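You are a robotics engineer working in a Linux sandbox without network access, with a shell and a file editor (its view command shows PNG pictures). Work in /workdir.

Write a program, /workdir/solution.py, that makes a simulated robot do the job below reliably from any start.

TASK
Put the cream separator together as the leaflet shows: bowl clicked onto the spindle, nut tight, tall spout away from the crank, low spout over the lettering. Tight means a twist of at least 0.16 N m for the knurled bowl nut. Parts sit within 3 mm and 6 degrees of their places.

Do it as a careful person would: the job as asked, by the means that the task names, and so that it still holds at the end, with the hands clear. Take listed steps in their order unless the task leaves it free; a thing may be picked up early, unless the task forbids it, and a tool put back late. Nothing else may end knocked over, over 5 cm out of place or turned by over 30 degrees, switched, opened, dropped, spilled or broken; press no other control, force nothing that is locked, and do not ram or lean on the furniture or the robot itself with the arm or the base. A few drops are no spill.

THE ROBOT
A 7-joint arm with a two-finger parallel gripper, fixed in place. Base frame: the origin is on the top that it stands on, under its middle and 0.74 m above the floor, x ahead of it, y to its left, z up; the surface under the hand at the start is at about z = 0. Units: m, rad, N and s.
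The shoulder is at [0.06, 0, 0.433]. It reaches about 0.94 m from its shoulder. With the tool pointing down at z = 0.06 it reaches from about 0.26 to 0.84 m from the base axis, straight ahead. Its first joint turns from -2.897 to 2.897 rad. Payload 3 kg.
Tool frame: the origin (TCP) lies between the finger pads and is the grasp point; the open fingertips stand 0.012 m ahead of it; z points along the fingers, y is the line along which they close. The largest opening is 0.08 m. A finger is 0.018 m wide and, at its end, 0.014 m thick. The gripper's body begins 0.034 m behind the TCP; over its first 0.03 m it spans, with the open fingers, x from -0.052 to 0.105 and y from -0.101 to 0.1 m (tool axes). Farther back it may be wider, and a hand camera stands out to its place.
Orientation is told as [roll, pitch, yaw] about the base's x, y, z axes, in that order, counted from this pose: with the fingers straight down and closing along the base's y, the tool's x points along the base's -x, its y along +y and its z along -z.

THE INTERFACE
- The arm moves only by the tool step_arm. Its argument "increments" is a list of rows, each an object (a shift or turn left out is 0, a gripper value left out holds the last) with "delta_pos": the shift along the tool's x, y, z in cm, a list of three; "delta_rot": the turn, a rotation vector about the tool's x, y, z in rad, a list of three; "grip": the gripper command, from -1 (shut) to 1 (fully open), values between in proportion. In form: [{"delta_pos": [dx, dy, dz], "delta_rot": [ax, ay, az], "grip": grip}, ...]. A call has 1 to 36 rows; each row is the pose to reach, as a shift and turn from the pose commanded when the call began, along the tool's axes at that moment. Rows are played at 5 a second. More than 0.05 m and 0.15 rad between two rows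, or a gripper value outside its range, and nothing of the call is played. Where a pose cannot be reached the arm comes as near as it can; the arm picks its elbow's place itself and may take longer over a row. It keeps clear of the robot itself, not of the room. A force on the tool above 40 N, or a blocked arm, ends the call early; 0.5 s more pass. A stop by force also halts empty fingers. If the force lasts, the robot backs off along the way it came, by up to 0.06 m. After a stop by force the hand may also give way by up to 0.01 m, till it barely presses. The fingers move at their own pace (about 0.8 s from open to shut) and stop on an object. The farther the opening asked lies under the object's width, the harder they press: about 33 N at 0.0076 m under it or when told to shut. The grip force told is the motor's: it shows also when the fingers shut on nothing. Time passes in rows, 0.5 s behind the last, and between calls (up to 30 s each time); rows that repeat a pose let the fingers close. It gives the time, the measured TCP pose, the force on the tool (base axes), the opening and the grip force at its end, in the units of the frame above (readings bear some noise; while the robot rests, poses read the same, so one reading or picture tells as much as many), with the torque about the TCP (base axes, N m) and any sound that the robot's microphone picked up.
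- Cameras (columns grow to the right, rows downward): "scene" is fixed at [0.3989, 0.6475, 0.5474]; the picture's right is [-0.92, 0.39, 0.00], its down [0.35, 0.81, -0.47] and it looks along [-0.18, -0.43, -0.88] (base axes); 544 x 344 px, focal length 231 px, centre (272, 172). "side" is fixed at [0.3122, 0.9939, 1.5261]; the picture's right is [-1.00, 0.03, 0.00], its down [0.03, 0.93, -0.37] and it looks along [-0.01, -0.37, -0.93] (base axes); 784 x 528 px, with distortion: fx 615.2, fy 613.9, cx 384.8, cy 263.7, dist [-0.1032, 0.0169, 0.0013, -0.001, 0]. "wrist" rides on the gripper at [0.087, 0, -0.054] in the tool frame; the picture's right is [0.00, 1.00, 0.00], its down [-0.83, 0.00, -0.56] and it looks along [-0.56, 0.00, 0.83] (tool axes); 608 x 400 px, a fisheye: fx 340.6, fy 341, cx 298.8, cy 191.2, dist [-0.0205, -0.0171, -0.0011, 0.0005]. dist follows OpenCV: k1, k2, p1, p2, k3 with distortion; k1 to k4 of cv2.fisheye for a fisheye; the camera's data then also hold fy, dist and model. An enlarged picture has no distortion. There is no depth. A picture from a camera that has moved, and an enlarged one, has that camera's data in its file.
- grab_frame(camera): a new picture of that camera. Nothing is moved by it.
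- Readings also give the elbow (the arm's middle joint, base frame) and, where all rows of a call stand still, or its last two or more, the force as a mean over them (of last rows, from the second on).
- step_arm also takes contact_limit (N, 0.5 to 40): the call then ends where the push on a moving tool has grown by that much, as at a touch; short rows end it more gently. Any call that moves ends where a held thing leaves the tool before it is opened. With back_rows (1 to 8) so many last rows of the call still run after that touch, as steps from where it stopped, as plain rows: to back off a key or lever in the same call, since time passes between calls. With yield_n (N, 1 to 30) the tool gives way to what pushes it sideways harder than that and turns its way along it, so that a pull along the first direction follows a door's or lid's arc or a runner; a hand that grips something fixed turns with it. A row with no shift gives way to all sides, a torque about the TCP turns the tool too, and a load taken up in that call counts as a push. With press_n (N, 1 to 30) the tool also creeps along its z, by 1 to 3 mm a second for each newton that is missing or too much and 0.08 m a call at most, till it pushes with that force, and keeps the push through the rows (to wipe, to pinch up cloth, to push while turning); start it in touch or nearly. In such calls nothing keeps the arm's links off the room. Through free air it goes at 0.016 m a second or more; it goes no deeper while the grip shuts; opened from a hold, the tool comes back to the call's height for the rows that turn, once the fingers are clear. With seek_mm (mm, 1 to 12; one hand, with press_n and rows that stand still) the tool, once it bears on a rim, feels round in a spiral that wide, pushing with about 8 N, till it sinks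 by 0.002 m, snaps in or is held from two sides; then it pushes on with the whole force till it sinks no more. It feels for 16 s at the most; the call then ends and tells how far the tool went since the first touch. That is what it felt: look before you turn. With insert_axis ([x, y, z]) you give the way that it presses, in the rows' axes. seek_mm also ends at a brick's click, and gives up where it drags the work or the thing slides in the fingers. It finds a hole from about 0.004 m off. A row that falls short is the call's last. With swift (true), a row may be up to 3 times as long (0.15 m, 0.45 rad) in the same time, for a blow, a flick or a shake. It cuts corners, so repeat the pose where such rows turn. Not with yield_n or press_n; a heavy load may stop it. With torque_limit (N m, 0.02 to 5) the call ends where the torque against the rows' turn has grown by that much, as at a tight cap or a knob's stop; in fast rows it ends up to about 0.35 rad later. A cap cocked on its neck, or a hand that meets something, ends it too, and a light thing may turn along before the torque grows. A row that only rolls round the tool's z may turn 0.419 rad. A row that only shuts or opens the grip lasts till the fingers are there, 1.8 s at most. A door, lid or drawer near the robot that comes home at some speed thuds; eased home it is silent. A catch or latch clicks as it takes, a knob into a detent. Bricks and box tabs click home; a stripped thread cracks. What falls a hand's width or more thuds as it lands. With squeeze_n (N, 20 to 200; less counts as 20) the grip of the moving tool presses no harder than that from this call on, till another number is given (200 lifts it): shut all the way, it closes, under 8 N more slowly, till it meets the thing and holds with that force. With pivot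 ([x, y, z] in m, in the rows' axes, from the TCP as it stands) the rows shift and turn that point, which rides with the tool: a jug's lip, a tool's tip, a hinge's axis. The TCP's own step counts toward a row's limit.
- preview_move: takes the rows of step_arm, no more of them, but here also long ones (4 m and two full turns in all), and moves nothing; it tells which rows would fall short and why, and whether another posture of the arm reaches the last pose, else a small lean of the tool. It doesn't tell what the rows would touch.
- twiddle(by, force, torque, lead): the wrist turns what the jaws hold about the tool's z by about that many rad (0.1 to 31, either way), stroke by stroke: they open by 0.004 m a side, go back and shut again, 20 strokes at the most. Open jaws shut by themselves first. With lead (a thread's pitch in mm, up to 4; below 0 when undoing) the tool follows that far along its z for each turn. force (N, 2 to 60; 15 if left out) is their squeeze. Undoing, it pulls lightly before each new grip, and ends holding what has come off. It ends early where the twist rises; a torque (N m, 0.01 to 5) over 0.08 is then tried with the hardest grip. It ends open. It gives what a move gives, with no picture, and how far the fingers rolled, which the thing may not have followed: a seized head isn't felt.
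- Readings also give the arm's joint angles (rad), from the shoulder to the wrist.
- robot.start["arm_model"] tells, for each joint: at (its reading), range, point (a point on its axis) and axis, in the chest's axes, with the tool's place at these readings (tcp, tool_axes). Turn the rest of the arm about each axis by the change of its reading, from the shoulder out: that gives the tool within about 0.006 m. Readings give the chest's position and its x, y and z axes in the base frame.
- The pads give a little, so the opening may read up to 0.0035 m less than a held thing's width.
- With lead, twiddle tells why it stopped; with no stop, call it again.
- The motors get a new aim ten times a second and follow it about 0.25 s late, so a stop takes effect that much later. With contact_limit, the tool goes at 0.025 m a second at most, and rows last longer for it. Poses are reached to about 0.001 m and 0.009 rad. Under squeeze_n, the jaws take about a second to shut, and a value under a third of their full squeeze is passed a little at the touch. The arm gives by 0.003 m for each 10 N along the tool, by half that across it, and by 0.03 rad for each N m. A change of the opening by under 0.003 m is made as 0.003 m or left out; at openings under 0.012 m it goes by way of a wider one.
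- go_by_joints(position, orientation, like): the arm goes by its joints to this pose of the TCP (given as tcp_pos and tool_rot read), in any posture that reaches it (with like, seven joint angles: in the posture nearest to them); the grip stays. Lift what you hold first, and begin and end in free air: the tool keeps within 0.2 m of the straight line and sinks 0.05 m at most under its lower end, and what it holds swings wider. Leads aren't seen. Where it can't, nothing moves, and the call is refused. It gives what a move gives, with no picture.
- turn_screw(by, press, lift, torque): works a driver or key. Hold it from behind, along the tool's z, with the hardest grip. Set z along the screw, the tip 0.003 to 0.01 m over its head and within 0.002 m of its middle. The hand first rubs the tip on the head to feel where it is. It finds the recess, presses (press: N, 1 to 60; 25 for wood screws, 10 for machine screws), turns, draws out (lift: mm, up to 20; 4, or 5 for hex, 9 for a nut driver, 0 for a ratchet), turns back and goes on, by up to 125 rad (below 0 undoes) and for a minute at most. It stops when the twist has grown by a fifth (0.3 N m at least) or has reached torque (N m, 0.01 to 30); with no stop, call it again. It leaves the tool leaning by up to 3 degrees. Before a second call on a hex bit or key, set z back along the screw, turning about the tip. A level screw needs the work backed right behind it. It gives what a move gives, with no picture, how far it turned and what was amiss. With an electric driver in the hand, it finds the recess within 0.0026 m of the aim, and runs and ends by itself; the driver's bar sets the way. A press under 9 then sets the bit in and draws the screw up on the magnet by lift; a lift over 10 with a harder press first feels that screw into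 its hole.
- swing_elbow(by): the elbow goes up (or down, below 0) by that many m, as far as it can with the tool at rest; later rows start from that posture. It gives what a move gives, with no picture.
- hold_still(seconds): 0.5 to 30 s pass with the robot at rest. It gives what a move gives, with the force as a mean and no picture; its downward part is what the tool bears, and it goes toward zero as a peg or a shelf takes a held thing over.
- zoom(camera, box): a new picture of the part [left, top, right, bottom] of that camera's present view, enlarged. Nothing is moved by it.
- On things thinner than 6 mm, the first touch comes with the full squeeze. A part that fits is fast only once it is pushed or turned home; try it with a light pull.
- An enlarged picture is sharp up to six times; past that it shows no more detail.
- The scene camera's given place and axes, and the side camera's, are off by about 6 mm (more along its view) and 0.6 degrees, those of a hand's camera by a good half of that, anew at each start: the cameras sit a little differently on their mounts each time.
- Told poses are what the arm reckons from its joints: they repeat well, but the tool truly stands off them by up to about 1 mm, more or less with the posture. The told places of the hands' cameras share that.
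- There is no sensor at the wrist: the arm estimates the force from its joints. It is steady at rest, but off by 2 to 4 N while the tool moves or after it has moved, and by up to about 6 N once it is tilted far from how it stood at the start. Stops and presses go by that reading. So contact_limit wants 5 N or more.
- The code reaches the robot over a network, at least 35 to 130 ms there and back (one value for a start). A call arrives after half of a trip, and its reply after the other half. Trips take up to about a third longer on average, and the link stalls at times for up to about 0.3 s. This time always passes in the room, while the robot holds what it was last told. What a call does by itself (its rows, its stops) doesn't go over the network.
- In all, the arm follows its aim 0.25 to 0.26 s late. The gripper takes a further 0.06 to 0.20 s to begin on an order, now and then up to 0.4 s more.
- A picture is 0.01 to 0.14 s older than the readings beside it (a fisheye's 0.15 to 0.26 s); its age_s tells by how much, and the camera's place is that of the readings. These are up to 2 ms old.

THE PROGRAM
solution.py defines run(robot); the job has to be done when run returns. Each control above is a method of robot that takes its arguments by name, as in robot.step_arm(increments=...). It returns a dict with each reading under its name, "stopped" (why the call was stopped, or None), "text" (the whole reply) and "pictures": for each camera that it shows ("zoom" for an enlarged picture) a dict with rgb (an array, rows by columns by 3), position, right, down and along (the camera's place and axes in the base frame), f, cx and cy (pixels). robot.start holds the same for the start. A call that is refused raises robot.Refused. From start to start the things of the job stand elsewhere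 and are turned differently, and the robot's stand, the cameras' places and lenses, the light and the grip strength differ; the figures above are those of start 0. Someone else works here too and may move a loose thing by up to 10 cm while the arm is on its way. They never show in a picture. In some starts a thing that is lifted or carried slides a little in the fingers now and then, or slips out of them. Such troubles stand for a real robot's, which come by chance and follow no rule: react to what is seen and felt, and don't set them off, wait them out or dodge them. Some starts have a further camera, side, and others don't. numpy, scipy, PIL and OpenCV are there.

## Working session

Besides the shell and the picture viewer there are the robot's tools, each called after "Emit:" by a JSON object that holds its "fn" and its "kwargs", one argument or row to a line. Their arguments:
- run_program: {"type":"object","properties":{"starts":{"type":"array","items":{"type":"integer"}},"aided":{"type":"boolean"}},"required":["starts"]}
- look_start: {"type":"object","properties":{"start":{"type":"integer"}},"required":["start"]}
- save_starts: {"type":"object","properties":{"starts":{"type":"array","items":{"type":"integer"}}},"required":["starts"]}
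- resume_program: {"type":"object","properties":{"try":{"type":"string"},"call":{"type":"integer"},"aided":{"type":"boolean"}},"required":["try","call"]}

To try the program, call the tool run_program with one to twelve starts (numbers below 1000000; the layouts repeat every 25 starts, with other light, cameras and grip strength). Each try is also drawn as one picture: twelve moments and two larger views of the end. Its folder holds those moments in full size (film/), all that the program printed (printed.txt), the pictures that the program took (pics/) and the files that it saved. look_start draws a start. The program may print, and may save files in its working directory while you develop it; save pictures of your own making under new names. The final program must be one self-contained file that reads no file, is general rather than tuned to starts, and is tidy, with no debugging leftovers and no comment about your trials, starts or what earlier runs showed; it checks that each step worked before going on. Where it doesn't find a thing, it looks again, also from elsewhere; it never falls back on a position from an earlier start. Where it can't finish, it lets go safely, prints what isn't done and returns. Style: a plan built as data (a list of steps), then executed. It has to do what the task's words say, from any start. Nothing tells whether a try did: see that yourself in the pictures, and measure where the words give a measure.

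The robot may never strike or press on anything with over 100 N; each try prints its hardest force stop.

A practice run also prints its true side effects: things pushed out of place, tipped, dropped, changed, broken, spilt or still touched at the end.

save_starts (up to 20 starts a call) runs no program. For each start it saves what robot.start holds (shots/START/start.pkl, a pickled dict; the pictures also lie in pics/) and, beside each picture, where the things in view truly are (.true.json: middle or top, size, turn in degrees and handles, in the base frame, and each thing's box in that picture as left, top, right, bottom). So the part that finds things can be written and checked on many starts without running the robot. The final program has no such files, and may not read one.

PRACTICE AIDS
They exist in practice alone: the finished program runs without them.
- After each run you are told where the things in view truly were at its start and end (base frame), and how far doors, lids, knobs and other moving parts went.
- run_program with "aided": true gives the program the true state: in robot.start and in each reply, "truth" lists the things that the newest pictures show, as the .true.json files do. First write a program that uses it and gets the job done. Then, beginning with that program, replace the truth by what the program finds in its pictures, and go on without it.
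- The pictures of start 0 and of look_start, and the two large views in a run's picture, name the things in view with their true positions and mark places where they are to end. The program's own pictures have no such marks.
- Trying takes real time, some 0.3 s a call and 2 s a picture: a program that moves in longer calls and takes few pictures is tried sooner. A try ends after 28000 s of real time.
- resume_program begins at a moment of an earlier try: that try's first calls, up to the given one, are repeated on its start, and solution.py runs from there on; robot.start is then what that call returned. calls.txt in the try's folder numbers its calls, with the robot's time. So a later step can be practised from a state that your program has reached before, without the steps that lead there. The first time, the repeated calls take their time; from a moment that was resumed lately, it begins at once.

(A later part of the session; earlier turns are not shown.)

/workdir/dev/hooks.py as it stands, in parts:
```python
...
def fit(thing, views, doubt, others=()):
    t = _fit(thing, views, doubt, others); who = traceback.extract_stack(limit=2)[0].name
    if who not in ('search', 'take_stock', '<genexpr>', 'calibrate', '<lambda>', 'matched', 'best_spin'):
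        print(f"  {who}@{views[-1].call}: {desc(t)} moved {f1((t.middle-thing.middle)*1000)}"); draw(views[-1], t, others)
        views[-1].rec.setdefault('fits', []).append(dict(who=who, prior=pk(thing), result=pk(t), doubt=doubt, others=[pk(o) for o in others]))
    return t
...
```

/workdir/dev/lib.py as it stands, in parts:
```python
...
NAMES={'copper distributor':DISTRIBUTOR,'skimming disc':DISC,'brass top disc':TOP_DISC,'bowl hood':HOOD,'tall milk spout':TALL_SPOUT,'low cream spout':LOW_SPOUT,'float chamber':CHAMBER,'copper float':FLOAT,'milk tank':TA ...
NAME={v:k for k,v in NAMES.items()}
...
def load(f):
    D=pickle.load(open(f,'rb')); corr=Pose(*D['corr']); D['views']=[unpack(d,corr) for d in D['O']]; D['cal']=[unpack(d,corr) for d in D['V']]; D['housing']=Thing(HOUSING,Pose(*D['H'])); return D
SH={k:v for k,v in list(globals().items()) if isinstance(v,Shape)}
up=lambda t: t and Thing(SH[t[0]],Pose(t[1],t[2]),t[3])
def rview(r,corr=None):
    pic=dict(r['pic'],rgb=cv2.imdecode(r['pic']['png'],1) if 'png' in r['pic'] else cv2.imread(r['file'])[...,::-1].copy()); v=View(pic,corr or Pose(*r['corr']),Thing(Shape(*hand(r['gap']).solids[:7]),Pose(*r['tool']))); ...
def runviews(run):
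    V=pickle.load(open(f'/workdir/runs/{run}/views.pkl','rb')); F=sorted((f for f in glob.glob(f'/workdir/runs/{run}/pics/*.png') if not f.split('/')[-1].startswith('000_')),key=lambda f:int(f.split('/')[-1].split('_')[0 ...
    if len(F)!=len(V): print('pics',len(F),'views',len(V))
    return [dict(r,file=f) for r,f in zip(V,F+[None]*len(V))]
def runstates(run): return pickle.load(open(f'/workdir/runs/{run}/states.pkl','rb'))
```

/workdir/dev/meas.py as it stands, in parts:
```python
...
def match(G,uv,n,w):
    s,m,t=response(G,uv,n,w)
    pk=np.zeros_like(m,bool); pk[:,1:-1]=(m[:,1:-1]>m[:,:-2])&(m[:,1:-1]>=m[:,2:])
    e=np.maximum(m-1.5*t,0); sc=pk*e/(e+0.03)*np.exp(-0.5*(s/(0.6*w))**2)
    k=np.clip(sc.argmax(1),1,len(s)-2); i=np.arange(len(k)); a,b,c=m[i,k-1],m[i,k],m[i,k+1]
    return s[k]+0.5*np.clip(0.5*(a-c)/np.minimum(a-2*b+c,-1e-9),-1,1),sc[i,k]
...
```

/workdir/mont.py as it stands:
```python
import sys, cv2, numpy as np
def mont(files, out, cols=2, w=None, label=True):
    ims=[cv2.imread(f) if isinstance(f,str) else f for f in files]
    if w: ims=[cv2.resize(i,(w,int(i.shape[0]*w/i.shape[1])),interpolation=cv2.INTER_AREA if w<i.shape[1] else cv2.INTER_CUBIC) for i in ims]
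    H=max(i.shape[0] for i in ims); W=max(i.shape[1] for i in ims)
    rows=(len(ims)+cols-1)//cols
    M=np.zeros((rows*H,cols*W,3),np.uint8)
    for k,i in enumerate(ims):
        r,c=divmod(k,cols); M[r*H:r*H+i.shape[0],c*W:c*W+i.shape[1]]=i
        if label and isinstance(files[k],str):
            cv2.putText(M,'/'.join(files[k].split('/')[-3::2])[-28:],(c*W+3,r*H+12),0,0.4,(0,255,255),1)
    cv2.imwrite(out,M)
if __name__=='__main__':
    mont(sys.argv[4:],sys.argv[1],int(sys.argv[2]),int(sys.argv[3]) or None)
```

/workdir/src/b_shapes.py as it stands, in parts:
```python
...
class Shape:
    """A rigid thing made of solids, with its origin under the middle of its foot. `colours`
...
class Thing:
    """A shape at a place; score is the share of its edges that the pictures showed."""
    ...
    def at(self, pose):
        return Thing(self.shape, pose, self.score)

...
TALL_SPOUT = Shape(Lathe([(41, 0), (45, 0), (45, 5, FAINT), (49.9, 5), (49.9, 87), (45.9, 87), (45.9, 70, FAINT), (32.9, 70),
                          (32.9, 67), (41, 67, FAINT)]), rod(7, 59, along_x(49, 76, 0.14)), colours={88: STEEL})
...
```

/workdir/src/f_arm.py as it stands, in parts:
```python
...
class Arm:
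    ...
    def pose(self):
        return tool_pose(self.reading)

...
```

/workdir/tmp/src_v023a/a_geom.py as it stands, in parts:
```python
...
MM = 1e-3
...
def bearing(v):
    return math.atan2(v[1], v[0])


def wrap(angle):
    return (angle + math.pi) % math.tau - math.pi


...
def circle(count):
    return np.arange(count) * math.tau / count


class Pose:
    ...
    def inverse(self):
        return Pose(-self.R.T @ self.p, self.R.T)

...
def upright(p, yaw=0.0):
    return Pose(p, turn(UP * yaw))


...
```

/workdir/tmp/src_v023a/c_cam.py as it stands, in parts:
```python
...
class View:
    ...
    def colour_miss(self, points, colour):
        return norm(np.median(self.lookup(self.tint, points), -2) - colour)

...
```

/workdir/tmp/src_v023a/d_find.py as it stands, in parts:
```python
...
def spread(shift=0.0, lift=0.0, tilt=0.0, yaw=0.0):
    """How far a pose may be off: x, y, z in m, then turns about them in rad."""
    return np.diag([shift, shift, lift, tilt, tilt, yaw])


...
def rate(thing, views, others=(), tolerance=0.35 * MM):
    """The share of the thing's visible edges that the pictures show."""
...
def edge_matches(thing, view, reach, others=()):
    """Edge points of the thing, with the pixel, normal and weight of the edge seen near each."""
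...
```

```bash
cd /workdir && cat dev/hooks.py mk.sh dev/brief.sh dev/step.sh dev/sub.py dev/fake.py dev/lib.py
```

```text
# ======== development hooks (never part of the final file)
import pickle, time, os, traceback
np.set_printoptions(precision=3, suppress=True, linewidth=200)
NAME = {v: k for k, v in list(globals().items()) if isinstance(v, Shape)}
TRUE = {'copper distributor':DISTRIBUTOR,'skimming disc':DISC,'brass top disc':TOP_DISC,'bowl hood':HOOD,'tall milk spout':TALL_SPOUT,'low cream spout':LOW_SPOUT,'float chamber':CHAMBER,'copper float':FLOAT,'milk tank':TANK,'tank stopper':STOPPER,'bowl bottom':BOWL}
LOG = dict(calls=0, views=[], truth=None, t0=time.time(), job=None)
def f1(v): return '[' + ' '.join(f'{x:.1f}' for x in v) + ']'
def desc(t):
    if t is None: return 'None'
    F = LOG['job'].scene.mat.pose if LOG['job'].scene else Pose()
    s = f"{NAME.get(t.shape)} {f1(F.inverse(t.pose.p)*1000)} tilt {math.degrees(t.pose.tilt):.1f} yaw {math.degrees(wrap(t.pose.yaw-F.yaw)):.0f} s{t.score:.2f}"
    c = t.pose(t.shape.middle + [0.029 if t.shape in (TALL_SPOUT, LOW_SPOUT) else 0, 0, 0])
    xs = [x for x in LOG['truth'] or [] if TRUE.get(x['name']) is t.shape]
    if xs:
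        x = min(xs, key=lambda x: norm(c - x['centre'])); s += f" err {f1((c - x['centre'])*1000)} true tilt {x['tilt']}"
    return s
class Proxy:
    def __init__(s, robot): s.r = robot; s.start = robot.start; s.Refused = robot.Refused
    def __getattr__(s, name):
        def call(**kw):
            LOG['calls'] += 1
            r = getattr(s.r, name)(**kw)
            if r.get('truth') is not None: LOG['truth'] = r['truth']
            if name not in ('zoom', 'grab_frame', 'preview_move', 'hold_still'):
                now = tool_pose(r); cmd = LOG.get('cmd')
                if name == 'step_arm' and cmd and not r['stopped']:
                    row = kw['increments'][-1]; cmd = cmd @ Pose(np.array(row.get('delta_pos', [0,0,0]))/100, turn(row.get('delta_rot', [0,0,0])))
                elif name == 'go_by_joints': cmd = tool_pose(dict(tcp_pos=kw['position'], tool_rot=kw['orientation']))
                else: cmd = now
                LOG['cmd'] = cmd; E = f"e{f1((now.p-cmd.p)*1000)}r{norm(turn_of(now.R@cmd.R.T))*1000:.0f}"
                F = LOG['job'].scene.mat.pose if LOG['job'] and LOG['job'].scene else Pose()
                opt = {k: v for k, v in kw.items() if k not in ('increments', 'position', 'orientation', 'like')}
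                extra = [l for l in r['text'].split('\n') if l.split(':')[0] not in ('mean force','mean moment','clock','tcp_pos','tool_rot','force','moment','finger_gap','finger_force','joint angles','elbow','chest position','chest axes','stops so far',"joints allow a turn about the tool's z of")]
                if not LOG.get('quiet'): print(f"    #{LOG['calls']} {name[:4]}{len(kw.get('increments', ''))} {opt or ''} t{r['clock']} p{f1(F.inverse(r['tcp_pos'])*1000)} {E} j{'%.2f,%.2f'%(r['joint angles'][2],r['joint angles'][4])} F{f1(r['force'])} g{r['finger_gap']*1000:.1f}/{r['finger_force']:.0f} {' '.join(extra).replace('the force on the tool changed by as much as was asked','touch').split('; the commanded pose')[0]}")
            return r
        return call
_vi = View.__init__
def _init(self, picture, corr, grip):
    _vi(self, picture, corr, grip); LOG['last'] = self; self.rgb = picture['rgb']; self.call = LOG['calls']
    small = {k: v for k, v in picture.items() if k != 'rgb'}
    LOG['views'].append(dict(call=LOG['calls'], pic=small, corr=(corr.p, corr.R), tool=(grip.pose.p, grip.pose.R), gap=LOG['job'].arm.gap, truth=LOG['truth'])); self.rec = LOG['views'][-1]
View.__init__ = _init
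def draw(v, t, others=()):
    im = (255*(v.rgb[..., ::-1]/255.)**0.8).astype(np.uint8).copy(); P, T = v.outline(t, others)
    if len(P):
        for u, s in zip(v.pixels(P), v.agreement(P, v.normals(P, T), 0.35*MM)): cv2.circle(im, (int(u[0]*8), int(u[1]*8)), 9, (0,255,0) if s > 0.5 else (255,0,255), -1, cv2.LINE_AA, 3)
    cv2.putText(im, f"{v.call} {NAME.get(t.shape)} {t.score:.2f}", (4, 20), 0, 0.7, (0,255,255), 2)
    cv2.imwrite(f"o{v.call:03d}_{NAME.get(t.shape)}.jpg", im)
pk = lambda t: t and (NAME[t.shape], t.pose.p, t.pose.R, t.score)
up = lambda t: t and Thing(globals()[t[0]], Pose(t[1], t[2]), t[3])
_fit = fit
def fit(thing, views, doubt, others=()):
    t = _fit(thing, views, doubt, others); who = traceback.extract_stack(limit=2)[0].name
    if who not in ('search', 'take_stock', '<genexpr>', 'calibrate', '<lambda>', 'matched', 'best_spin'):
        print(f"  {who}@{views[-1].call}: {desc(t)} moved {f1((t.middle-thing.middle)*1000)}"); draw(views[-1], t, others)
        views[-1].rec.setdefault('fits', []).append(dict(who=who, prior=pk(thing), result=pk(t), doubt=doubt, others=[pk(o) for o in others]))
    return t
def traced(cls, name, show):
    old = getattr(cls, name)
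    def new(self, *a, **k):
        t0 = time.time(); r = old(self, *a, **k); print(f"  {name} ({time.time()-t0:.1f}s): {show(self, r, *a)}"); return r
    setattr(cls, name, new)
traced(Job, 'find_housing', lambda j, r: f"{j.scene.mat.pose.p} {j.scene.mat.pose.yaw:.3f} corr {f1(j.arm.correction.p*1000)} {f1(turn_of(j.arm.correction.R)*1000)}")
traced(Job, 'survey', lambda j, r, *a: '\n     ' + '\n     '.join(desc(t) for t in j.scene.fixtures[2:] + j.scene.loose))
traced(Job, 'look_round', lambda j, r, *a: ' | '.join(desc(t) for t in j.scene.loose if norm((t.middle-a[0])[:2]) < 0.16))
def hdesc(part, h): return f"{NAME[h.shape]} grip {GRIPS[h.shape].index(h.grip)} z{h.pose.p[2]*1000:.0f} open {h.opening*1000:.0f} lean {math.degrees(angle_between(h.pose.axis, -UP)):.0f} tool tilt {math.degrees(angle_between((part.pose@h.pose).axis, -UP)):.0f}" if h else 'None'
traced(Planner, 'any_grasp', lambda p, r, part, *a: hdesc(part, r))
traced(Planner, 'shove', lambda p, r, part: r and f"from {f1(p.scene.mat.pose.inverse(r[0].p)*1000)} to {f1(p.scene.mat.pose.inverse(r[1].p)*1000)}")
traced(Job, 'park', lambda j, r, *a: desc(j.scene.loose[-1]))
_bs = best_spin
def best_spin(thing, views, others=()):
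    t = _bs(thing, views, others)
    if traceback.extract_stack(limit=2)[0].name != 'search': print(f"  spin@{views[-1].call}: {desc(t)} was {math.degrees(wrap(t.pose.yaw-thing.pose.yaw)):.0f} off"); draw(views[-1], t, others)
    return t
_af = Job.account_for
def _account(self, step, **k):
    n = len(self.scene.stack); seat = self.seat(step); _af(self, step, **k)
    if len(self.scene.stack) > n:
        t = self.scene.stack[-1]; print("  seat", desc(t), "off", f1(seat.inverse(t.pose.p) * 1000)); draw(LOG['last'], t, self.scene.stack[:-1])
Job.account_for = _account
def state(j):
    s = j.scene
    return dict(calls=LOG['calls'], corr=(j.arm.correction.p, j.arm.correction.R), fixtures=[pk(t) for t in s.fixtures], stack=[pk(t) for t in s.stack], loose=[pk(t) for t in s.loose], mat=pk(s.mat), start=LOG['start'])
STATES = {}
_ji = Job.__init__
def _jinit(self, robot): LOG['job'] = self; _ji(self, robot)
Job.__init__ = _jinit
_fp = Job.fit_part
def _fit_part(self, step):
    k = PLAN.index(step); STATES[k] = state(self); LOG['fails'] = 0
    print(f"== {k} {step.name} after call {LOG['calls']} real {time.time()-LOG['t0']:.0f}s")
    if k == 0 and 'after_survey' in globals(): after_survey(self)
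    if k >= STOP: raise SystemExit
    return _fp(self, step)
Job.fit_part = _fit_part
_run = run
def run(robot):
    robot = Proxy(robot); LOG['truth'] = robot.start.get('truth')
    try:
        if RESUME:
            S = pickle.load(open(f'/workdir/runs/{RESUME[0]}/states.pkl', 'rb'))[RESUME[1]]; now = robot.start
            robot.start = LOG['start'] = S['start']; job = Job(robot); LOG['calls'] = S['calls']
            job.arm.reading = now; job.arm.aim = job.arm.pose; job.arm.correction = Pose(*S['corr'])
            job.scene = s = Scene(up(S['mat'])); job.planner = Planner(job.kinematics, s)
            s.fixtures, s.stack, s.loose = ([up(t) for t in S[k]] for k in ('fixtures', 'stack', 'loose'))
            s.pedestal = s.fixtures[0]
            if len(s.fixtures) == 2: s.fixtures.insert(1, Thing(MAST, Pose()))
            if 'hack' in globals(): hack(job)
            for step in PLAN[RESUME[1]:]: job.fit_part(step)
        else:
            LOG['start'] = {k: v for k, v in robot.start.items() if k != 'truth'}; _run(robot)
    except SystemExit: pass
    except Exception: print(traceback.format_exc()[-900:])
    finally:
        pickle.dump(STATES, open('states.pkl', 'wb')); pickle.dump(LOG['views'], open('views.pkl', 'wb'))
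        print('-' * 1 + ' ' * 2000 + f"done real {time.time()-LOG['t0']:.0f}s")
#!/bin/bash
# mk.sh STOP [RUN STEP] : dev build; prints the call number to resume at
cd /workdir; (cat src/*.py dev/hooks.py; echo "STOP=$1"; if [ -n "$2" ]; then echo "RESUME=('$2',$3)"; else echo "RESUME=None"; fi; [ -n "$HACK" ] && cat $HACK) > solution.py
python3 -c "import ast;ast.parse(open('solution.py').read())"
[ -n "$2" ] && grep "^== $3 " runs/$2/printed.txt; true
#!/bin/bash
# brief.sh RUN... : troubles, force stops and odd things per run
for r in "$@"; do echo "#### $r"; awk '/^== /{step=$0; next} /^[a-z][a-z0-9 ]*: /||/Trouble|Error|Refused/||/exceed|blocked|heard|fell short|left the/{ if(step!=""){print step; step=""} print substr($0,1,230)}' runs/$r/printed.txt | uniq -c | sed 's/^ *1 //'; done
#!/bin/bash
# step.sh RUN K [N] : first N lines of step K
awk -v k="$2" '/^== /{on=($2==k)} on' /workdir/runs/$1/printed.txt | sed 's/ e\[[^]]*\]r[0-9]*//; s/ true tilt/ tt/' | head -${3:-40} | cut -c1-${4:-175}
def sub(f,a,b):
    f={'a':'a_geom','b':'b_shapes','c':'c_cam','d':'d_find','e':'e_kin','f':'f_arm','g':'g_scene','h':'h_plan','i':'i_grasp','j':'j_job'}.get(f,f)
    f=f if '/' in f else f'/workdir/src/{f}.py'
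    s=open(f).read(); assert s.count(a)==1,(f,a,s.count(a)); open(f,'w').write(s.replace(a,b))
# offline check of the planner on saved surveys: is every part graspable with the stack as it will be?
exec(open('/workdir/dev/lib.py').read())
class Rob: pass
def mkjob(run,k=0):
    st=runstates(run)[k]; r=Rob(); r.start=st['start']; job=Job(r); job.scene=sc=Scene(up(st['stack'][0])); job.planner=Planner(job.kinematics,sc)
    sc.fixtures+=[up(t) for t in st['fixtures'][-1:]]; sc.loose=[up(t) for t in st['loose']]; sc.stack=[up(t) for t in st['stack']]; return job
def hd(part,h): return f"z{h.pose.p[2]*1000:.0f} o{h.opening*1000:.0f} lean{math.degrees(angle_between(h.pose.axis,-UP)):.0f} tilt{math.degrees(angle_between((part.pose@h.pose).axis,-UP)):.0f}"
if __name__=='__main__':
  for run in sys.argv[1:]:
    job=mkjob(run); sc,pl=job.scene,job.planner; print(run); T=time.time()
    for step in PLAN:
        out=[]; t0=time.time()
        for it in range(5):
            if not sc.loose_like(step.shape): out.append('missing'); break
            seat=job.berth(step)
            for part in sc.loose_like(step.shape):
                part=sc.update(part,squared_up(part)); h=pl.any_grasp(part,seat)
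                if h: break
            if not h:
                for o in pl.in_the_way(part,seat):
                    o=sc.update(o,squared_up(o)); h=pl.any_grasp(o,None)
                    if h: part=o; seat=None; out.append('clear '+NAME[o.shape]); break
            if not h: out.append('NO HOLD'); sc.loose.remove(part); break
            c=pl.pick_cost(part,h); w=pl.way_out(part,Thing(hand(h.width),part.pose@h.pose)); sc.loose.remove(part)
            for b in pl.berths(part,seat):
                c2,g=pl.place(part,h,b)
                if g: break
            if part.pose.tilt>0.4 or h.cost>1.9 or c>6 or b is not seat or w.any(): out.append(f"[t{math.degrees(part.pose.tilt):.0f} {hd(part,h)} c{c:.1f}/{c2:.1f}{' out'+str(np.round(w*1000)) if w.any() else ''}]")
            if b is seat: break
            if not g: out.append('NO PARK'); break
            sc.loose.append(part.at(g)); out.append(f"park {np.round(sc.mat.pose.inverse(g.p)*1000)} t{math.degrees(g.tilt):.0f}")
        sc.stack.append(Thing(step.shape,job.seat(step)))
        if out: print('  ',step.name,*out,f'{time.time()-t0:.0f}s')
    print(f'   total {time.time()-T:.0f}s',flush=True)
import glob,pickle,sys,time
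sys.path.insert(0,'/workdir')
for f in sorted(glob.glob('/workdir/src/*.py')): exec(compile(open(f).read(),f,'exec'))
from mont import mont
np.set_printoptions(precision=3,suppress=True,linewidth=170)
def mkview(pic,corr=Pose(),gap=0.08):
    MOUNT=Pose([0.0866,0,-0.0536],np.array([[0,1,0],[-0.8276,0,-0.5613],[-0.5613,0,0.8276]]).T)
    v=View(pic,corr,Thing(hand(gap),told_camera(pic)@MOUNT.inverse)); v.rgb=pic['rgb']; 
    v.gripper=Thing(Shape(*hand(gap).solids[:7]),v.gripper.pose)
    return v
def overlay(v,things,others=(),r=1.2,gamma=0.8):
    im=(255*(v.rgb[...,::-1]/255.)**gamma).astype(np.uint8).copy()
    for t in things:
        P,T=v.outline(t,[o for o in others if o is not t])
        if not len(P): continue
        a=v.agreement(P,v.normals(P,T),0.35*MM)
        for u,s in zip(v.pixels(P),a): cv2.circle(im,(int(u[0]*8),int(u[1]*8)),int(r*8),(0,255,0) if s>0.5 else (255,0,255),-1,cv2.LINE_AA,3)
    return im
def tune(make,x,pose,vs,steps=(3,1.5,0.7,0.3),names=None,others=()):
    x=np.array(x,float)
    for st in steps:
        f=lambda x: rate(Thing(make(x),pose),vs,others,tolerance=max(st*0.5,0.25)*MM)
        best=f(x)
        for it in range(4):
            imp=False
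            for i in range(len(x)):
                for d in (-st,st):
                    y=x.copy(); y[i]+=d; s=f(y)
                    if s>best+1e-4: best,x,imp=s,y,True
            if not imp: break
    print(np.round(x,1),round(best,3)); return x
NAMES={'copper distributor':DISTRIBUTOR,'skimming disc':DISC,'brass top disc':TOP_DISC,'bowl hood':HOOD,'tall milk spout':TALL_SPOUT,'low cream spout':LOW_SPOUT,'float chamber':CHAMBER,'copper float':FLOAT,'milk tank':TANK,'tank stopper':STOPPER,'bowl bottom':BOWL,'nut':NUT,'holder':HOLDER,'leaflet':LEAFLET,'housing':HOUSING}
NAME={v:k for k,v in NAMES.items()}
def centre(t): return t.pose(t.shape.middle+[0.029 if t.shape in (TALL_SPOUT,LOW_SPOUT) else 0,0,0])
def vs_truth(t,truth):
    c=[x for x in truth if x['name']==NAME[t.shape]]
    if not c: return None
    x=min(c,key=lambda x:norm(np.array(x['centre'])-centre(t)))
    return (centre(t)-x['centre'])*1000,math.degrees(t.pose.tilt)-x['tilt']
def unpack(d,corr):
    v=View(d['pic'],corr,Thing(Shape(*hand(0.08).solids[:6]),Pose(*d['tool']))); v.rgb=d['pic']['rgb']; return v
def load(f):
    D=pickle.load(open(f,'rb')); corr=Pose(*D['corr']); D['views']=[unpack(d,corr) for d in D['O']]; D['cal']=[unpack(d,corr) for d in D['V']]; D['housing']=Thing(HOUSING,Pose(*D['H'])); return D
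SH={k:v for k,v in list(globals().items()) if isinstance(v,Shape)}
up=lambda t: t and Thing(SH[t[0]],Pose(t[1],t[2]),t[3])
def rview(r,corr=None):
    pic=dict(r['pic'],rgb=cv2.imdecode(r['pic']['png'],1) if 'png' in r['pic'] else cv2.imread(r['file'])[...,::-1].copy()); v=View(pic,corr or Pose(*r['corr']),Thing(Shape(*hand(r['gap']).solids[:7]),Pose(*r['tool']))); v.rgb=pic['rgb']; v.rec=r; return v
def runviews(run):
    V=pickle.load(open(f'/workdir/runs/{run}/views.pkl','rb')); F=sorted((f for f in glob.glob(f'/workdir/runs/{run}/pics/*.png') if not f.split('/')[-1].startswith('000_')),key=lambda f:int(f.split('/')[-1].split('_')[0]))
    if len(F)!=len(V): print('pics',len(F),'views',len(V))
    return [dict(r,file=f) for r,f in zip(V,F+[None]*len(V))]
def runstates(run): return pickle.load(open(f'/workdir/runs/{run}/states.pkl','rb'))
```

```bash
cd /workdir && cat runs/024_start8/printed.txt | cut -c1-220 | head -40; echo; dev/brief.sh 024_start9 024_start14 024_start17 024_start3 024_start6
```

```text
    #1 step1  t0.8 p[75.2 473.1 371.1] e[0.0 0.0 0.0]r0 j0.35,0.07 F[0.0 0.1 0.0] g80.1/0 
    #2 go_b0  t3.5 p[13.2 526.4 515.8] e[0.1 -0.3 -0.3]r5 j0.11,-0.02 F[0.0 2.5 -2.5] g80.1/0 
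    #4 go_b0  t8.2 p[255.2 272.3 318.9] e[-0.0 -0.3 0.0]r7 j0.07,0.55 F[-1.0 1.1 -2.7] g80.1/0 
    #7 go_b0  t11.4 p[67.5 298.2 306.7] e[-0.5 0.3 -0.0]r2 j0.10,0.08 F[-1.3 -1.0 -2.2] g80.1/0 
    #9 go_b0  t14.8 p[204.3 358.5 304.5] e[0.5 -0.1 -0.2]r4 j0.05,0.01 F[-1.8 -0.2 -2.2] g80.1/0 
    #12 go_b0  t18.1 p[172.8 218.5 468.9] e[0.3 -0.2 0.3]r5 j0.06,0.05 F[0.0 -0.3 -3.0] g80.1/0 
    #14 go_b0  t21.3 p[279.2 247.8 306.8] e[0.0 0.3 0.1]r6 j0.04,0.03 F[-1.3 1.1 -0.9] g80.1/0 
    #17 go_b0  t24.6 p[182.2 294.4 306.6] e[-0.1 -0.2 -0.3]r5 j0.02,-0.64 F[1.4 0.1 -3.0] g80.1/0 
    #19 go_b0  t28.9 p[205.4 353.3 307.4] e[0.3 0.3 -0.2]r4 j0.06,0.03 F[-1.8 0.0 -1.0] g80.1/0 
  find_housing (59.3s): [0.181 0.293 0.01 ] 2.357 corr [-0.5 -2.6 -2.2] [4.3 -1.0 -1.0]
    #23 step15  t39.0 p[241.3 175.7 451.7] e[112.2 4.8 -54.8]r534 j-0.64,-0.31 F[-1.1 1.9 -3.3] g80.1/0 out of reach, approached as far as the arm can: row 12 (row 12: the arm would meet the robot's body; short by 0.029 
    #25 step1  t42.2 p[241.1 175.4 451.6] e[112.6 4.9 -54.9]r536 j-0.64,-0.31 F[-1.4 1.9 -3.2] g80.1/0 
Stopped: there is no clear way for the arm. Not done: bowl bottom, distributor, disc 1, disc 2, disc 3, disc 4, disc 5, disc 6, top disc, hood, nut, tall spout, low spout, float chamber, float, tank, stopper.
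    #26 step1  t43.1 p[240.7 175.4 491.0] e[118.9 4.0 -53.6]r537 j-0.64,-0.31 F[0.7 2.6 -2.2] g80.1/0 
-                                                                                                                                                                                                                           

#### 024_start9
== 0 bowl bottom after call 39 real 244s
    #98 step7 {'contact_limit': 30} t210.7 p[-2.3 0.9 156.6] e[0.0 0.0 0.0]r0 j0.03,1.60 F[-1.9 0.4 1.5] g15.4/43 heard: snap stopped in row 5: touch
== 6 disc 5 after call 196 real 778s
      2 disc 5: things are not where they were
== 7 disc 6 after call 238 real 921s
      2 disc 6: things are not where they were
      2 disc 6: there is no clear way for the arm
== 16 stopper after call 544 real 2383s
    #573 step4  t1107.2 p[-326.1 -39.0 56.6] e[0.0 0.0 0.0]r0 j-0.75,-1.76 F[-1.6 3.4 0.9] g0.0/33 stopped in row 4: the held thing left the tool
stopper: it slipped out of the fingers
stopper: things are not where they were
#### 024_start14
== 0 bowl bottom after call 38 real 226s
    #53 step7 {'contact_limit': 22} t115.7 p[-0.1 0.5 198.0] e[0.0 0.0 0.0]r0 j-0.23,0.04 F[-1.1 -0.3 -3.1] g15.8/30 heard: snap stopped in row 5: touch
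== 2 disc 1 after call 77 real 358s
    #89 step11  t180.8 p[-134.7 -150.7 215.7] e[0.0 0.0 0.0]r0 j-0.24,-0.00 F[-0.4 -0.2 -1.2] g0.0/24 heard: thud stopped in row 5: the held thing left the tool
disc 1: it slipped out of the fingers
== 10 nut after call 242 real 931s
    #250 step4  t439.8 p[311.0 -148.9 56.7] e[0.0 0.0 0.0]r0 j0.23,-0.35 F[0.7 -1.5 -0.9] g0.0/8 stopped in row 4: the held thing left the tool
nut: it slipped out of the fingers
== 11 tall spout after call 273 real 1662s
tall spout: it does not sit right
#### 024_start17
== 0 bowl bottom after call 38 real 262s
    #55 step7 {'contact_limit': 14} t119.6 p[-1.9 -0.1 136.6] e[0.0 0.0 0.0]r0 j0.11,1.74 F[0.4 2.6 0.3] g15.6/44 heard: snap stopped in row 3: touch
== 4 disc 3 after call 120 real 521s
disc 3: it does not go down
== 5 disc 4 after call 149 real 653s
disc 4: it does not go down
== 11 tall spout after call 338 real 2035s
tall spout: it does not sit right
#### 024_start3
== 0 bowl bottom after call 38 real 266s
    #90 step7 {'contact_limit': 14} t196.3 p[-0.9 0.2 157.4] e[0.0 0.0 0.0]r0 j0.51,1.31 F[-2.8 1.5 2.1] g15.6/30 heard: snap stopped in row 3: touch
== 4 disc 3 after call 151 real 693s
disc 3: the fingers did not close on it as they should
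== 9 hood after call 254 real 1084s
hood: it does not go down
#### 024_start6
== 0 bowl bottom after call 38 real 240s
    #46 step4  t104.7 p[-155.1 -23.4 65.1] e[0.0 0.0 0.0]r0 j-0.28,0.31 F[1.2 0.6 0.5] g0.0/29 stopped in row 4: the held thing left the tool
bowl bottom: it slipped out of the fingers
    #66 step7 {'contact_limit': 14} t140.3 p[0.1 -2.3 135.2] e[0.0 0.0 0.0]r0 j0.21,0.37 F[1.3 1.7 -2.5] g15.4/36 heard: snap stopped in row 3: touch
== 8 top disc after call 212 real 784s
    #226 go_b0  t406.5 p[-64.7 -66.2 261.4] e[7.3 -8.2 -1.7]r11 j0.07,-0.00 F[-2.9 0.6 -0.1] g0.0/29 heard: thud stopped: the held thing left the tool
top disc: it slipped out of the fingers
top disc: it is not on its seat
     15 top disc: there was no room for the hand round it
```

View /workdir/runs/024_start14/o038_TALL_SPOUT.jpg

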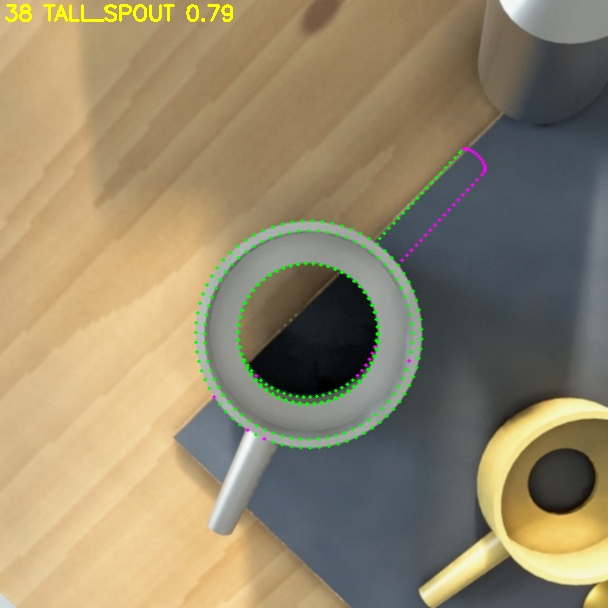

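```bash
cd /workdir && grep -h "spin@" runs/02[1-4]_*/printed.txt | cut -c1-140 | wc -l; grep "spin@" runs/024_*/printed.txt | cut -c1-160; cat > tmp/s30.py <<'EOF'
exec(open('/workdir/dev/lib.py').read())
V=runviews('024_start14'); st=runstates('024_start14')[0]
r=[r for r in V if r['call']==38][0]; v=rview(r)
things=[up(t) for t in st['loose']]; t=[t for t in things if t.shape is TALL_SPOUT][0]; others=[o for o in things if o is not t]
print(math.degrees(t.pose.tilt))
for yaw in circle(180):
    s=Thing(t.shape,t.pose@upright([0,0,0],yaw)); w=edge_matches(s,v,2.5*MM,others)[3]
    m=(w**2-0.15).sum()
    if m>0: print(round(math.degrees(yaw)),round(m,1),len(w),round(rate(s,[v],others),3),round(rate(s,[v],others,1.5*MM),3)) if (yaw<0.2 or 3.1<yaw<3.8) else None
EOF
python3 tmp/s30.py
```

```text
79
runs/024_start14/printed.txt:  spin@36: LOW_SPOUT [-290.2 -49.5 0.4] tilt 0.3 yaw 180 s0.80 err [-0.1 -0.8 -0.4] true tilt 0 was 0 off
runs/024_start14/printed.txt:  spin@38: TALL_SPOUT [-336.2 120.2 -0.1] tilt 1.7 yaw 2 s0.79 err [-46.8 30.7 -1.8] true tilt 0 was 0 off
runs/024_start14/printed.txt:  spin@295: TALL_SPOUT [-1.1 -0.9 117.7] tilt 1.2 yaw 17 s0.86 err [0.6 -0.2 -1.7] true tilt 0 was -163 off
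runs/024_start14/printed.txt:  spin@297: TALL_SPOUT [-0.5 0.5 118.1] tilt 0.2 yaw 18 s0.85 err [0.0 -0.6 -0.8] true tilt 0 was -160 off
runs/024_start14/printed.txt:  spin@299: TALL_SPOUT [-0.6 0.5 118.1] tilt 0.3 yaw 17 s0.85 err [0.1 -0.5 -0.8] true tilt 0 was -163 off
runs/024_start14/printed.txt:  spin@322: TALL_SPOUT [0.9 -1.0 117.8] tilt 1.2 yaw 178 s0.88 err [-0.3 -0.2 -1.5] true tilt 0 was -0 off
runs/024_start14/printed.txt:  spin@341: LOW_SPOUT [-1.0 -0.4 198.5] tilt 0.8 yaw -89 s0.74 err [0.1 0.1 -0.4] true tilt 0 was -0 off
runs/024_start17/printed.txt:  spin@36: LOW_SPOUT [-289.5 -49.1 -0.3] tilt 0.1 yaw 180 s0.80 err [-0.9 1.2 -0.8] true tilt 0 was 0 off
runs/024_start17/printed.txt:  spin@38: TALL_SPOUT [-344.8 147.6 -3.7] tilt 8.7 yaw 59 s0.84 err [-0.7 0.1 -0.5] true tilt 9 was 0 off
runs/024_start17/printed.txt:  spin@371: TALL_SPOUT [-0.0 6.6 122.3] tilt 9.4 yaw -177 s0.86 err [-0.9 -0.1 0.2] true tilt 9 was -0 off
runs/024_start17/printed.txt:  spin@373: TALL_SPOUT [-0.2 6.5 121.8] tilt 9.4 yaw -177 s0.82 err [-0.8 -0.2 -0.2] true tilt 9 was -0 off
runs/024_start17/printed.txt:  spin@375: TALL_SPOUT [-0.1 6.5 121.9] tilt 9.4 yaw -177 s0.82 err [-0.8 -0.2 -0.3] true tilt 9 was -0 off
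runs/024_start17/printed.txt:  spin@395: TALL_SPOUT [1.9 -1.2 117.3] tilt 1.1 yaw -179 s0.87 err [-1.1 0.8 -1.7] true tilt 0 was -0 off
runs/024_start17/printed.txt:  spin@417: LOW_SPOUT [0.4 0.5 197.4] tilt 0.6 yaw -90 s0.81 err [-1.2 0.2 -1.1] true tilt 0 was 0 off
runs/024_start3/printed.txt:  spin@36: LOW_SPOUT [-289.0 -48.7 -0.5] tilt 0.1 yaw 180 s0.80 err [-0.1 1.6 -1.3] true tilt 0 was -0 off
runs/024_start3/printed.txt:  spin@38: TALL_SPOUT [-350.4 152.5 -3.8] tilt 7.6 yaw 45 s0.84 err [-0.3 -1.4 -1.2] true tilt 9 was -0 off
runs/024_start3/printed.txt:  spin@357: TALL_SPOUT [1.8 -1.3 117.7] tilt 1.1 yaw 179 s0.88 err [0.1 0.6 -1.6] true tilt 0 was 0 off
runs/024_start3/printed.txt:  spin@379: LOW_SPOUT [0.4 -0.5 197.8] tilt 0.2 yaw -90 s0.82 err [-0.2 0.1 -1.0] true tilt 0 was 0 off
runs/024_start6/printed.txt:  spin@36: LOW_SPOUT [-289.8 -48.9 -0.0] tilt 0.3 yaw 180 s0.77 err [-1.1 -0.5 -0.2] true tilt 0 was -0 off
runs/024_start6/printed.txt:  spin@38: TALL_SPOUT [-311.0 91.4 -0.7] tilt 1.8 yaw 164 s0.82 err [-0.2 -0.7 -0.7] true tilt 0 was 0 off
runs/024_start9/printed.txt:  spin@37: LOW_SPOUT [-290.3 -49.7 0.1] tilt 0.1 yaw -180 s0.85 err [0.8 -0.7 -1.2] true tilt 0 was -0 off
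runs/024_start9/printed.txt:  spin@39: TALL_SPOUT [-406.9 138.3 -2.9] tilt 8.8 yaw -73 s0.84 err [0.2 -1.4 -1.3] true tilt 9 was -1 off
runs/024_start9/printed.txt:  spin@472: TALL_SPOUT [2.1 -0.3 118.3] tilt 1.0 yaw 179 s0.89 err [1.0 1.2 -1.5] true tilt 0 was 0 off
runs/024_start9/printed.txt:  spin@491: LOW_SPOUT [-0.6 -0.8 198.0] tilt 0.2 yaw -88 s0.81 err [0.2 0.1 -1.3] true tilt 0 was -0 off
1.7432545845055945
0 171.7 339 0.793 0.846
2 165.4 339 0.762 0.831
4 161.1 339 0.749 0.809
6 161.2 339 0.75 0.803
8 164.7 339 0.753 0.816
10 164.1 339 0.753 0.823
178 161.1 339 0.749 0.808
180 161.3 339 0.75 0.795
182 160.7 339 0.735 0.789
184 162.5 339 0.743 0.794
186 162.6 339 0.751 0.793
188 163.3 339 0.749 0.811
190 166.4 339 0.77 0.828
192 165.4 338 0.755 0.82
194 162.2 338 0.743 0.809
196 166.8 338 0.791 0.849
198 175.0 339 0.793 0.874
200 168.4 338 0.771 0.857
202 169.8 338 0.776 0.847
204 162.3 338 0.747 0.816
206 163.1 338 0.76 0.824
208 163.3 338 0.765 0.825
210 165.3 338 0.775 0.835
212 161.5 338 0.747 0.813
214 162.8 338 0.751 0.815
216 160.9 338 0.763 0.813
```

```bash
cd /workdir && cat > tmp/s31.py <<'EOF'
exec(open('/workdir/dev/lib.py').read())
import re,os
data=[]
for d in sorted(glob.glob('/workdir/runs/02[1-4]_start*')):
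    run=d.split('/')[-1]
    try: V=runviews(run); S=runstates(run)
    except Exception as e: print(run,e); continue
    if not S or 0 not in S: continue
    mat=up(S[0]['mat']).pose
    for l in open(d+'/printed.txt'):
        m=re.match(r'\s+spin@(\d+): (\w+) \[(.*?)\] tilt ([\d.]+) yaw (-?\d+)',l)
        if not m: continue
        call=int(m[1]); r=[r for r in V if r['call']==call]
        if not r or not r[0]['file']: continue
        k=max([k for k in S if S[k]['calls']<call],default=None)
        sh=SH[m[2]]
        if k is None:
            things=[up(t) for t in S[0]['loose']]; t=[t for t in things if t.shape is sh][0]; others=[o for o in things if o is not t]
        else:
            t=Thing(sh,mat@upright(np.array(m[3].split(),float)/1000,math.radians(float(m[5])))); others=[up(o) for o in S[k]['stack']]
            t=fit(t,[rview(r[0])],spread(0.002,0.002,0.1,0.02),others)
        name=[n for n,s in NAMES.items() if s is sh][0]
        tr=[x for x in r[0]['truth'] or [] if x['name']==name]
        if not tr: continue
        data.append((run,r[0],(m[2],t.pose.p,t.pose.R,0),[(next(n for n,s in SH.items() if s is o.shape),o.pose.p,o.pose.R,0) for o in others],np.array(tr[0]['centre'])))
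pickle.dump(data,open('/workdir/tmp/spins.pkl','wb')); print(len(data))
EOF
python3 tmp/s31.py
```

```text
79
```

```bash
cd /workdir && cat > tmp/s32.py <<'EOF'
exec(open('/workdir/dev/lib.py').read())
data=pickle.load(open('/workdir/tmp/spins.pkl','rb'))
def merits(t,v,others,n=120):
    tube=Shape(t.shape.solids[-1],colours=t.shape.colours); out=[]
    for yaw in circle(n):
        p=t.pose@upright([0,0,0],yaw); th=Thing(tube,p); o=[*others,t.at(p)]
        out.append((rate(th,[v],o,1.2*MM),colour_miss(th,[v],o)))
    return np.array(out)
for run,r,t,others,c in data:
    t=up(t); others=[up(o) for o in others]; v=rview(r)
    d=t.pose.inverse(c); true=bearing(d)
    t0=time.time(); M=merits(t,v,others); a=circle(120); near=abs(wrap(a-true))<0.15
    m=M[:,0]-1.5*M[:,1]
    print(run,r['call'],NAME[t.shape][:4],f"true {math.degrees(true):.0f} edges {M[near,0].max():.2f}/{M[~near,0].max():.2f} col {M[near,1].min():.2f} both {m[near].max():.2f}/{m[~near].max():.2f}  {time.time()-t0:.1f}s", '  <<<' if m[near].max()-m[~near].max()<0.2 else '')
EOF
python3 tmp/s32.py
```

```text
021_start0 41 low  true -1 edges 0.70/0.20 col 0.18 both 0.43/-0.04  0.6s 
021_start0 43 tall true 0 edges 0.68/0.20 col 0.03 both 0.62/0.09  0.6s 
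021_start1 49 low  true 0 edges 0.70/0.20 col 0.01 both 0.69/-0.13  0.6s 
021_start1 51 tall true -1 edges 0.75/0.35 col 0.02 both 0.69/0.10  0.6s 
021_start2 39 low  true 0 edges 0.70/0.21 col 0.04 both 0.64/0.15  0.6s 
021_start2 41 tall true 5 edges 0.44/0.32 col 0.04 both 0.38/0.11  0.5s 
021_start2 301 tall true 2 edges 0.67/0.33 col 0.03 both 0.62/0.26  0.7s 
021_start2 320 low  true -2 edges 0.62/0.44 col 0.01 both 0.59/-0.42  0.7s 
021_start3 39 low  true -2 edges 0.69/0.19 col 0.10 both 0.53/0.05  0.5s 
021_start3 41 tall true -4 edges 0.70/0.27 col 0.03 both 0.64/0.00  0.5s 
021_start6 39 low  true 1 edges 0.68/0.13 col 0.06 both 0.59/-0.02  0.6s 
021_start6 41 tall true 1 edges 0.61/0.14 col 0.01 both 0.59/0.02  0.5s 
021_start7 39 low  true -1 edges 0.68/0.22 col 0.03 both 0.64/-0.05  0.5s 
021_start7 41 tall true -90 edges 0.35/0.46 col 0.03 both 0.30/-0.01  0.5s 
021_start7 287 tall true -1 edges 0.69/0.18 col 0.03 both 0.64/0.12  0.7s 
021_start7 289 tall true 0 edges 0.63/0.25 col 0.02 both 0.57/0.16  0.7s 
021_start7 291 tall true -2 edges 0.54/0.22 col 0.03 both 0.49/0.04  0.7s 
021_start8 42 low  true 0 edges 0.72/0.23 col 0.18 both 0.45/0.15  0.6s 
021_start8 44 tall true 4 edges 0.67/0.42 col 0.02 both 0.64/-0.07  0.5s 
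021_start9 41 low  true -2 edges 0.70/0.17 col 0.11 both 0.54/0.01  0.5s 
021_start9 43 tall true 3 edges 0.71/0.38 col 0.03 both 0.66/-0.10  0.5s 
022_start0 54 low  true 0 edges 0.69/0.20 col 0.18 both 0.42/0.06  0.5s 
022_start0 57 tall true 0 edges 0.68/0.19 col 0.04 both 0.62/0.02  0.5s 
022_start0 469 tall true 1 edges 0.73/0.17 col 0.05 both 0.65/-0.11  0.6s 
022_start0 492 low  true -0 edges 0.68/0.18 col 0.07 both 0.58/-0.72  0.7s 
022_start1 55 low  true -0 edges 0.69/0.22 col 0.01 both 0.68/0.02  0.5s 
022_start1 58 tall true -1 edges 0.73/0.32 col 0.01 both 0.67/0.13  0.5s 
022_start1 389 tall true 0 edges 0.70/0.29 col 0.01 both 0.68/0.18  0.6s 
022_start1 405 low  true 1 edges 0.70/0.18 col 0.09 both 0.56/-0.77  0.4s 
022_start1 427 low  true 0 edges 0.63/0.46 col 0.02 both 0.57/-0.36  0.7s 
022_start1 430 low  true 1 edges 0.67/0.32 col 0.03 both 0.63/-0.52  0.7s 
022_start1 433 low  true 1 edges 0.61/0.34 col 0.01 both 0.58/-0.15  0.7s 
022_start1 455 low  true -0 edges 0.63/0.29 col 0.03 both 0.57/-0.45  0.7s 
022_start14 54 low  true 1 edges 0.70/0.24 col 0.05 both 0.62/-0.06  0.6s 
022_start14 57 tall true 1 edges 0.51/0.30 col 0.01 both 0.48/-0.01  0.5s 
022_start16 54 low  true 2 edges 0.71/0.22 col 0.08 both 0.59/-0.20  0.5s 
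022_start16 57 tall true -2 edges 0.71/0.32 col 0.01 both 0.68/-0.06  0.5s 
022_start16 503 tall true 2 edges 0.72/0.24 col 0.07 both 0.61/0.20  0.7s 
022_start16 527 low  true 2 edges 0.69/0.31 col 0.05 both 0.62/-0.60  0.7s 
022_start17 51 low  true 2 edges 0.64/0.15 col 0.49 both -0.14/-0.10  0.5s   <<<
022_start17 54 tall true -2 edges 0.64/0.37 col 0.04 both 0.58/0.14  0.5s 
022_start3 54 low  true -1 edges 0.70/0.20 col 0.10 both 0.55/0.02  0.6s 
022_start3 57 tall true -2 edges 0.68/0.28 col 0.03 both 0.61/-0.04  0.5s 
022_start3 155 tall true -3 edges 0.68/0.30 col 0.03 both 0.62/0.04  0.4s 
022_start8 55 low  true 0 edges 0.72/0.19 col 0.18 both 0.45/0.01  0.5s 
022_start8 58 tall true 1 edges 0.70/0.39 col 0.02 both 0.66/0.01  0.5s 
022_start8 447 tall true 1 edges 0.71/0.28 col 0.00 both 0.71/0.17  0.6s 
022_start8 450 tall true 0 edges 0.64/0.22 col 0.03 both 0.60/0.13  0.7s 
022_start8 453 tall true 0 edges 0.71/0.18 col 0.02 both 0.68/0.09  0.7s 
022_start9 54 low  true -2 edges 0.70/0.16 col 0.11 both 0.53/0.06  0.5s 
022_start9 57 tall true 4 edges 0.72/0.39 col 0.03 both 0.67/-0.09  0.5s 
023_start6 36 low  true 2 edges 0.67/0.17 col 0.05 both 0.60/0.04  0.5s 
023_start6 38 tall true -0 edges 0.60/0.14 col 0.01 both 0.58/0.03  0.6s 
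023_start7 36 low  true 1 edges 0.66/0.18 col 0.03 both 0.62/0.04  0.5s 
023_start7 38 tall true 1 edges 0.62/0.33 col 0.04 both 0.56/-0.02  0.5s 
024_start14 36 low  true 1 edges 0.69/0.24 col 0.05 both 0.60/0.03  0.6s 
024_start14 38 tall true -161 edges 0.44/0.31 col 0.01 both 0.41/-0.00  0.5s 
024_start14 295 tall true 0 edges 0.64/0.28 col 0.01 both 0.63/0.19  0.7s 
024_start14 297 tall true -1 edges 0.56/0.22 col 0.00 both 0.55/0.17  0.7s 
024_start14 299 tall true -1 edges 0.64/0.19 col 0.01 both 0.60/0.06  0.7s 
024_start14 322 tall true 1 edges 0.71/0.17 col 0.04 both 0.65/-0.03  0.7s 
024_start14 341 low  true 0 edges 0.62/0.32 col 0.02 both 0.59/-0.57  0.7s 
024_start17 36 low  true 2 edges 0.66/0.24 col 0.47 both -0.11/-0.17  0.5s   <<<
024_start17 38 tall true -1 edges 0.63/0.38 col 0.04 both 0.57/0.11  0.5s 
024_start17 371 tall true 2 edges 0.63/0.13 col 0.01 both 0.59/0.09  0.7s 
024_start17 373 tall true 1 edges 0.55/0.17 col 0.01 both 0.53/0.12  0.8s 
024_start17 375 tall true 2 edges 0.70/0.22 col 0.02 both 0.65/0.15  0.7s 
024_start17 395 tall true 2 edges 0.70/0.18 col 0.02 both 0.67/0.02  0.7s 
024_start17 417 low  true -0 edges 0.69/0.40 col 0.03 both 0.63/-0.42  0.7s 
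024_start3 36 low  true 0 edges 0.69/0.20 col 0.10 both 0.54/0.10  0.5s 
024_start3 38 tall true -3 edges 0.68/0.29 col 0.03 both 0.62/-0.05  0.5s 
024_start3 357 tall true -0 edges 0.72/0.23 col 0.07 both 0.61/-0.03  0.7s 
024_start3 379 low  true -0 edges 0.65/0.30 col 0.07 both 0.55/-0.63  0.7s 
024_start6 36 low  true 2 edges 0.68/0.19 col 0.05 both 0.60/0.04  0.6s 
024_start6 38 tall true 0 edges 0.60/0.15 col 0.01 both 0.58/0.04  0.5s 
024_start9 37 low  true -2 edges 0.69/0.17 col 0.10 both 0.54/0.08  0.5s 
024_start9 39 tall true 3 edges 0.71/0.39 col 0.03 both 0.66/-0.08  0.5s 
024_start9 472 tall true -2 edges 0.76/0.26 col 0.05 both 0.67/0.24  0.6s 
024_start9 491 low  true -0 edges 0.69/0.36 col 0.03 both 0.64/-0.53  0.8s 
```

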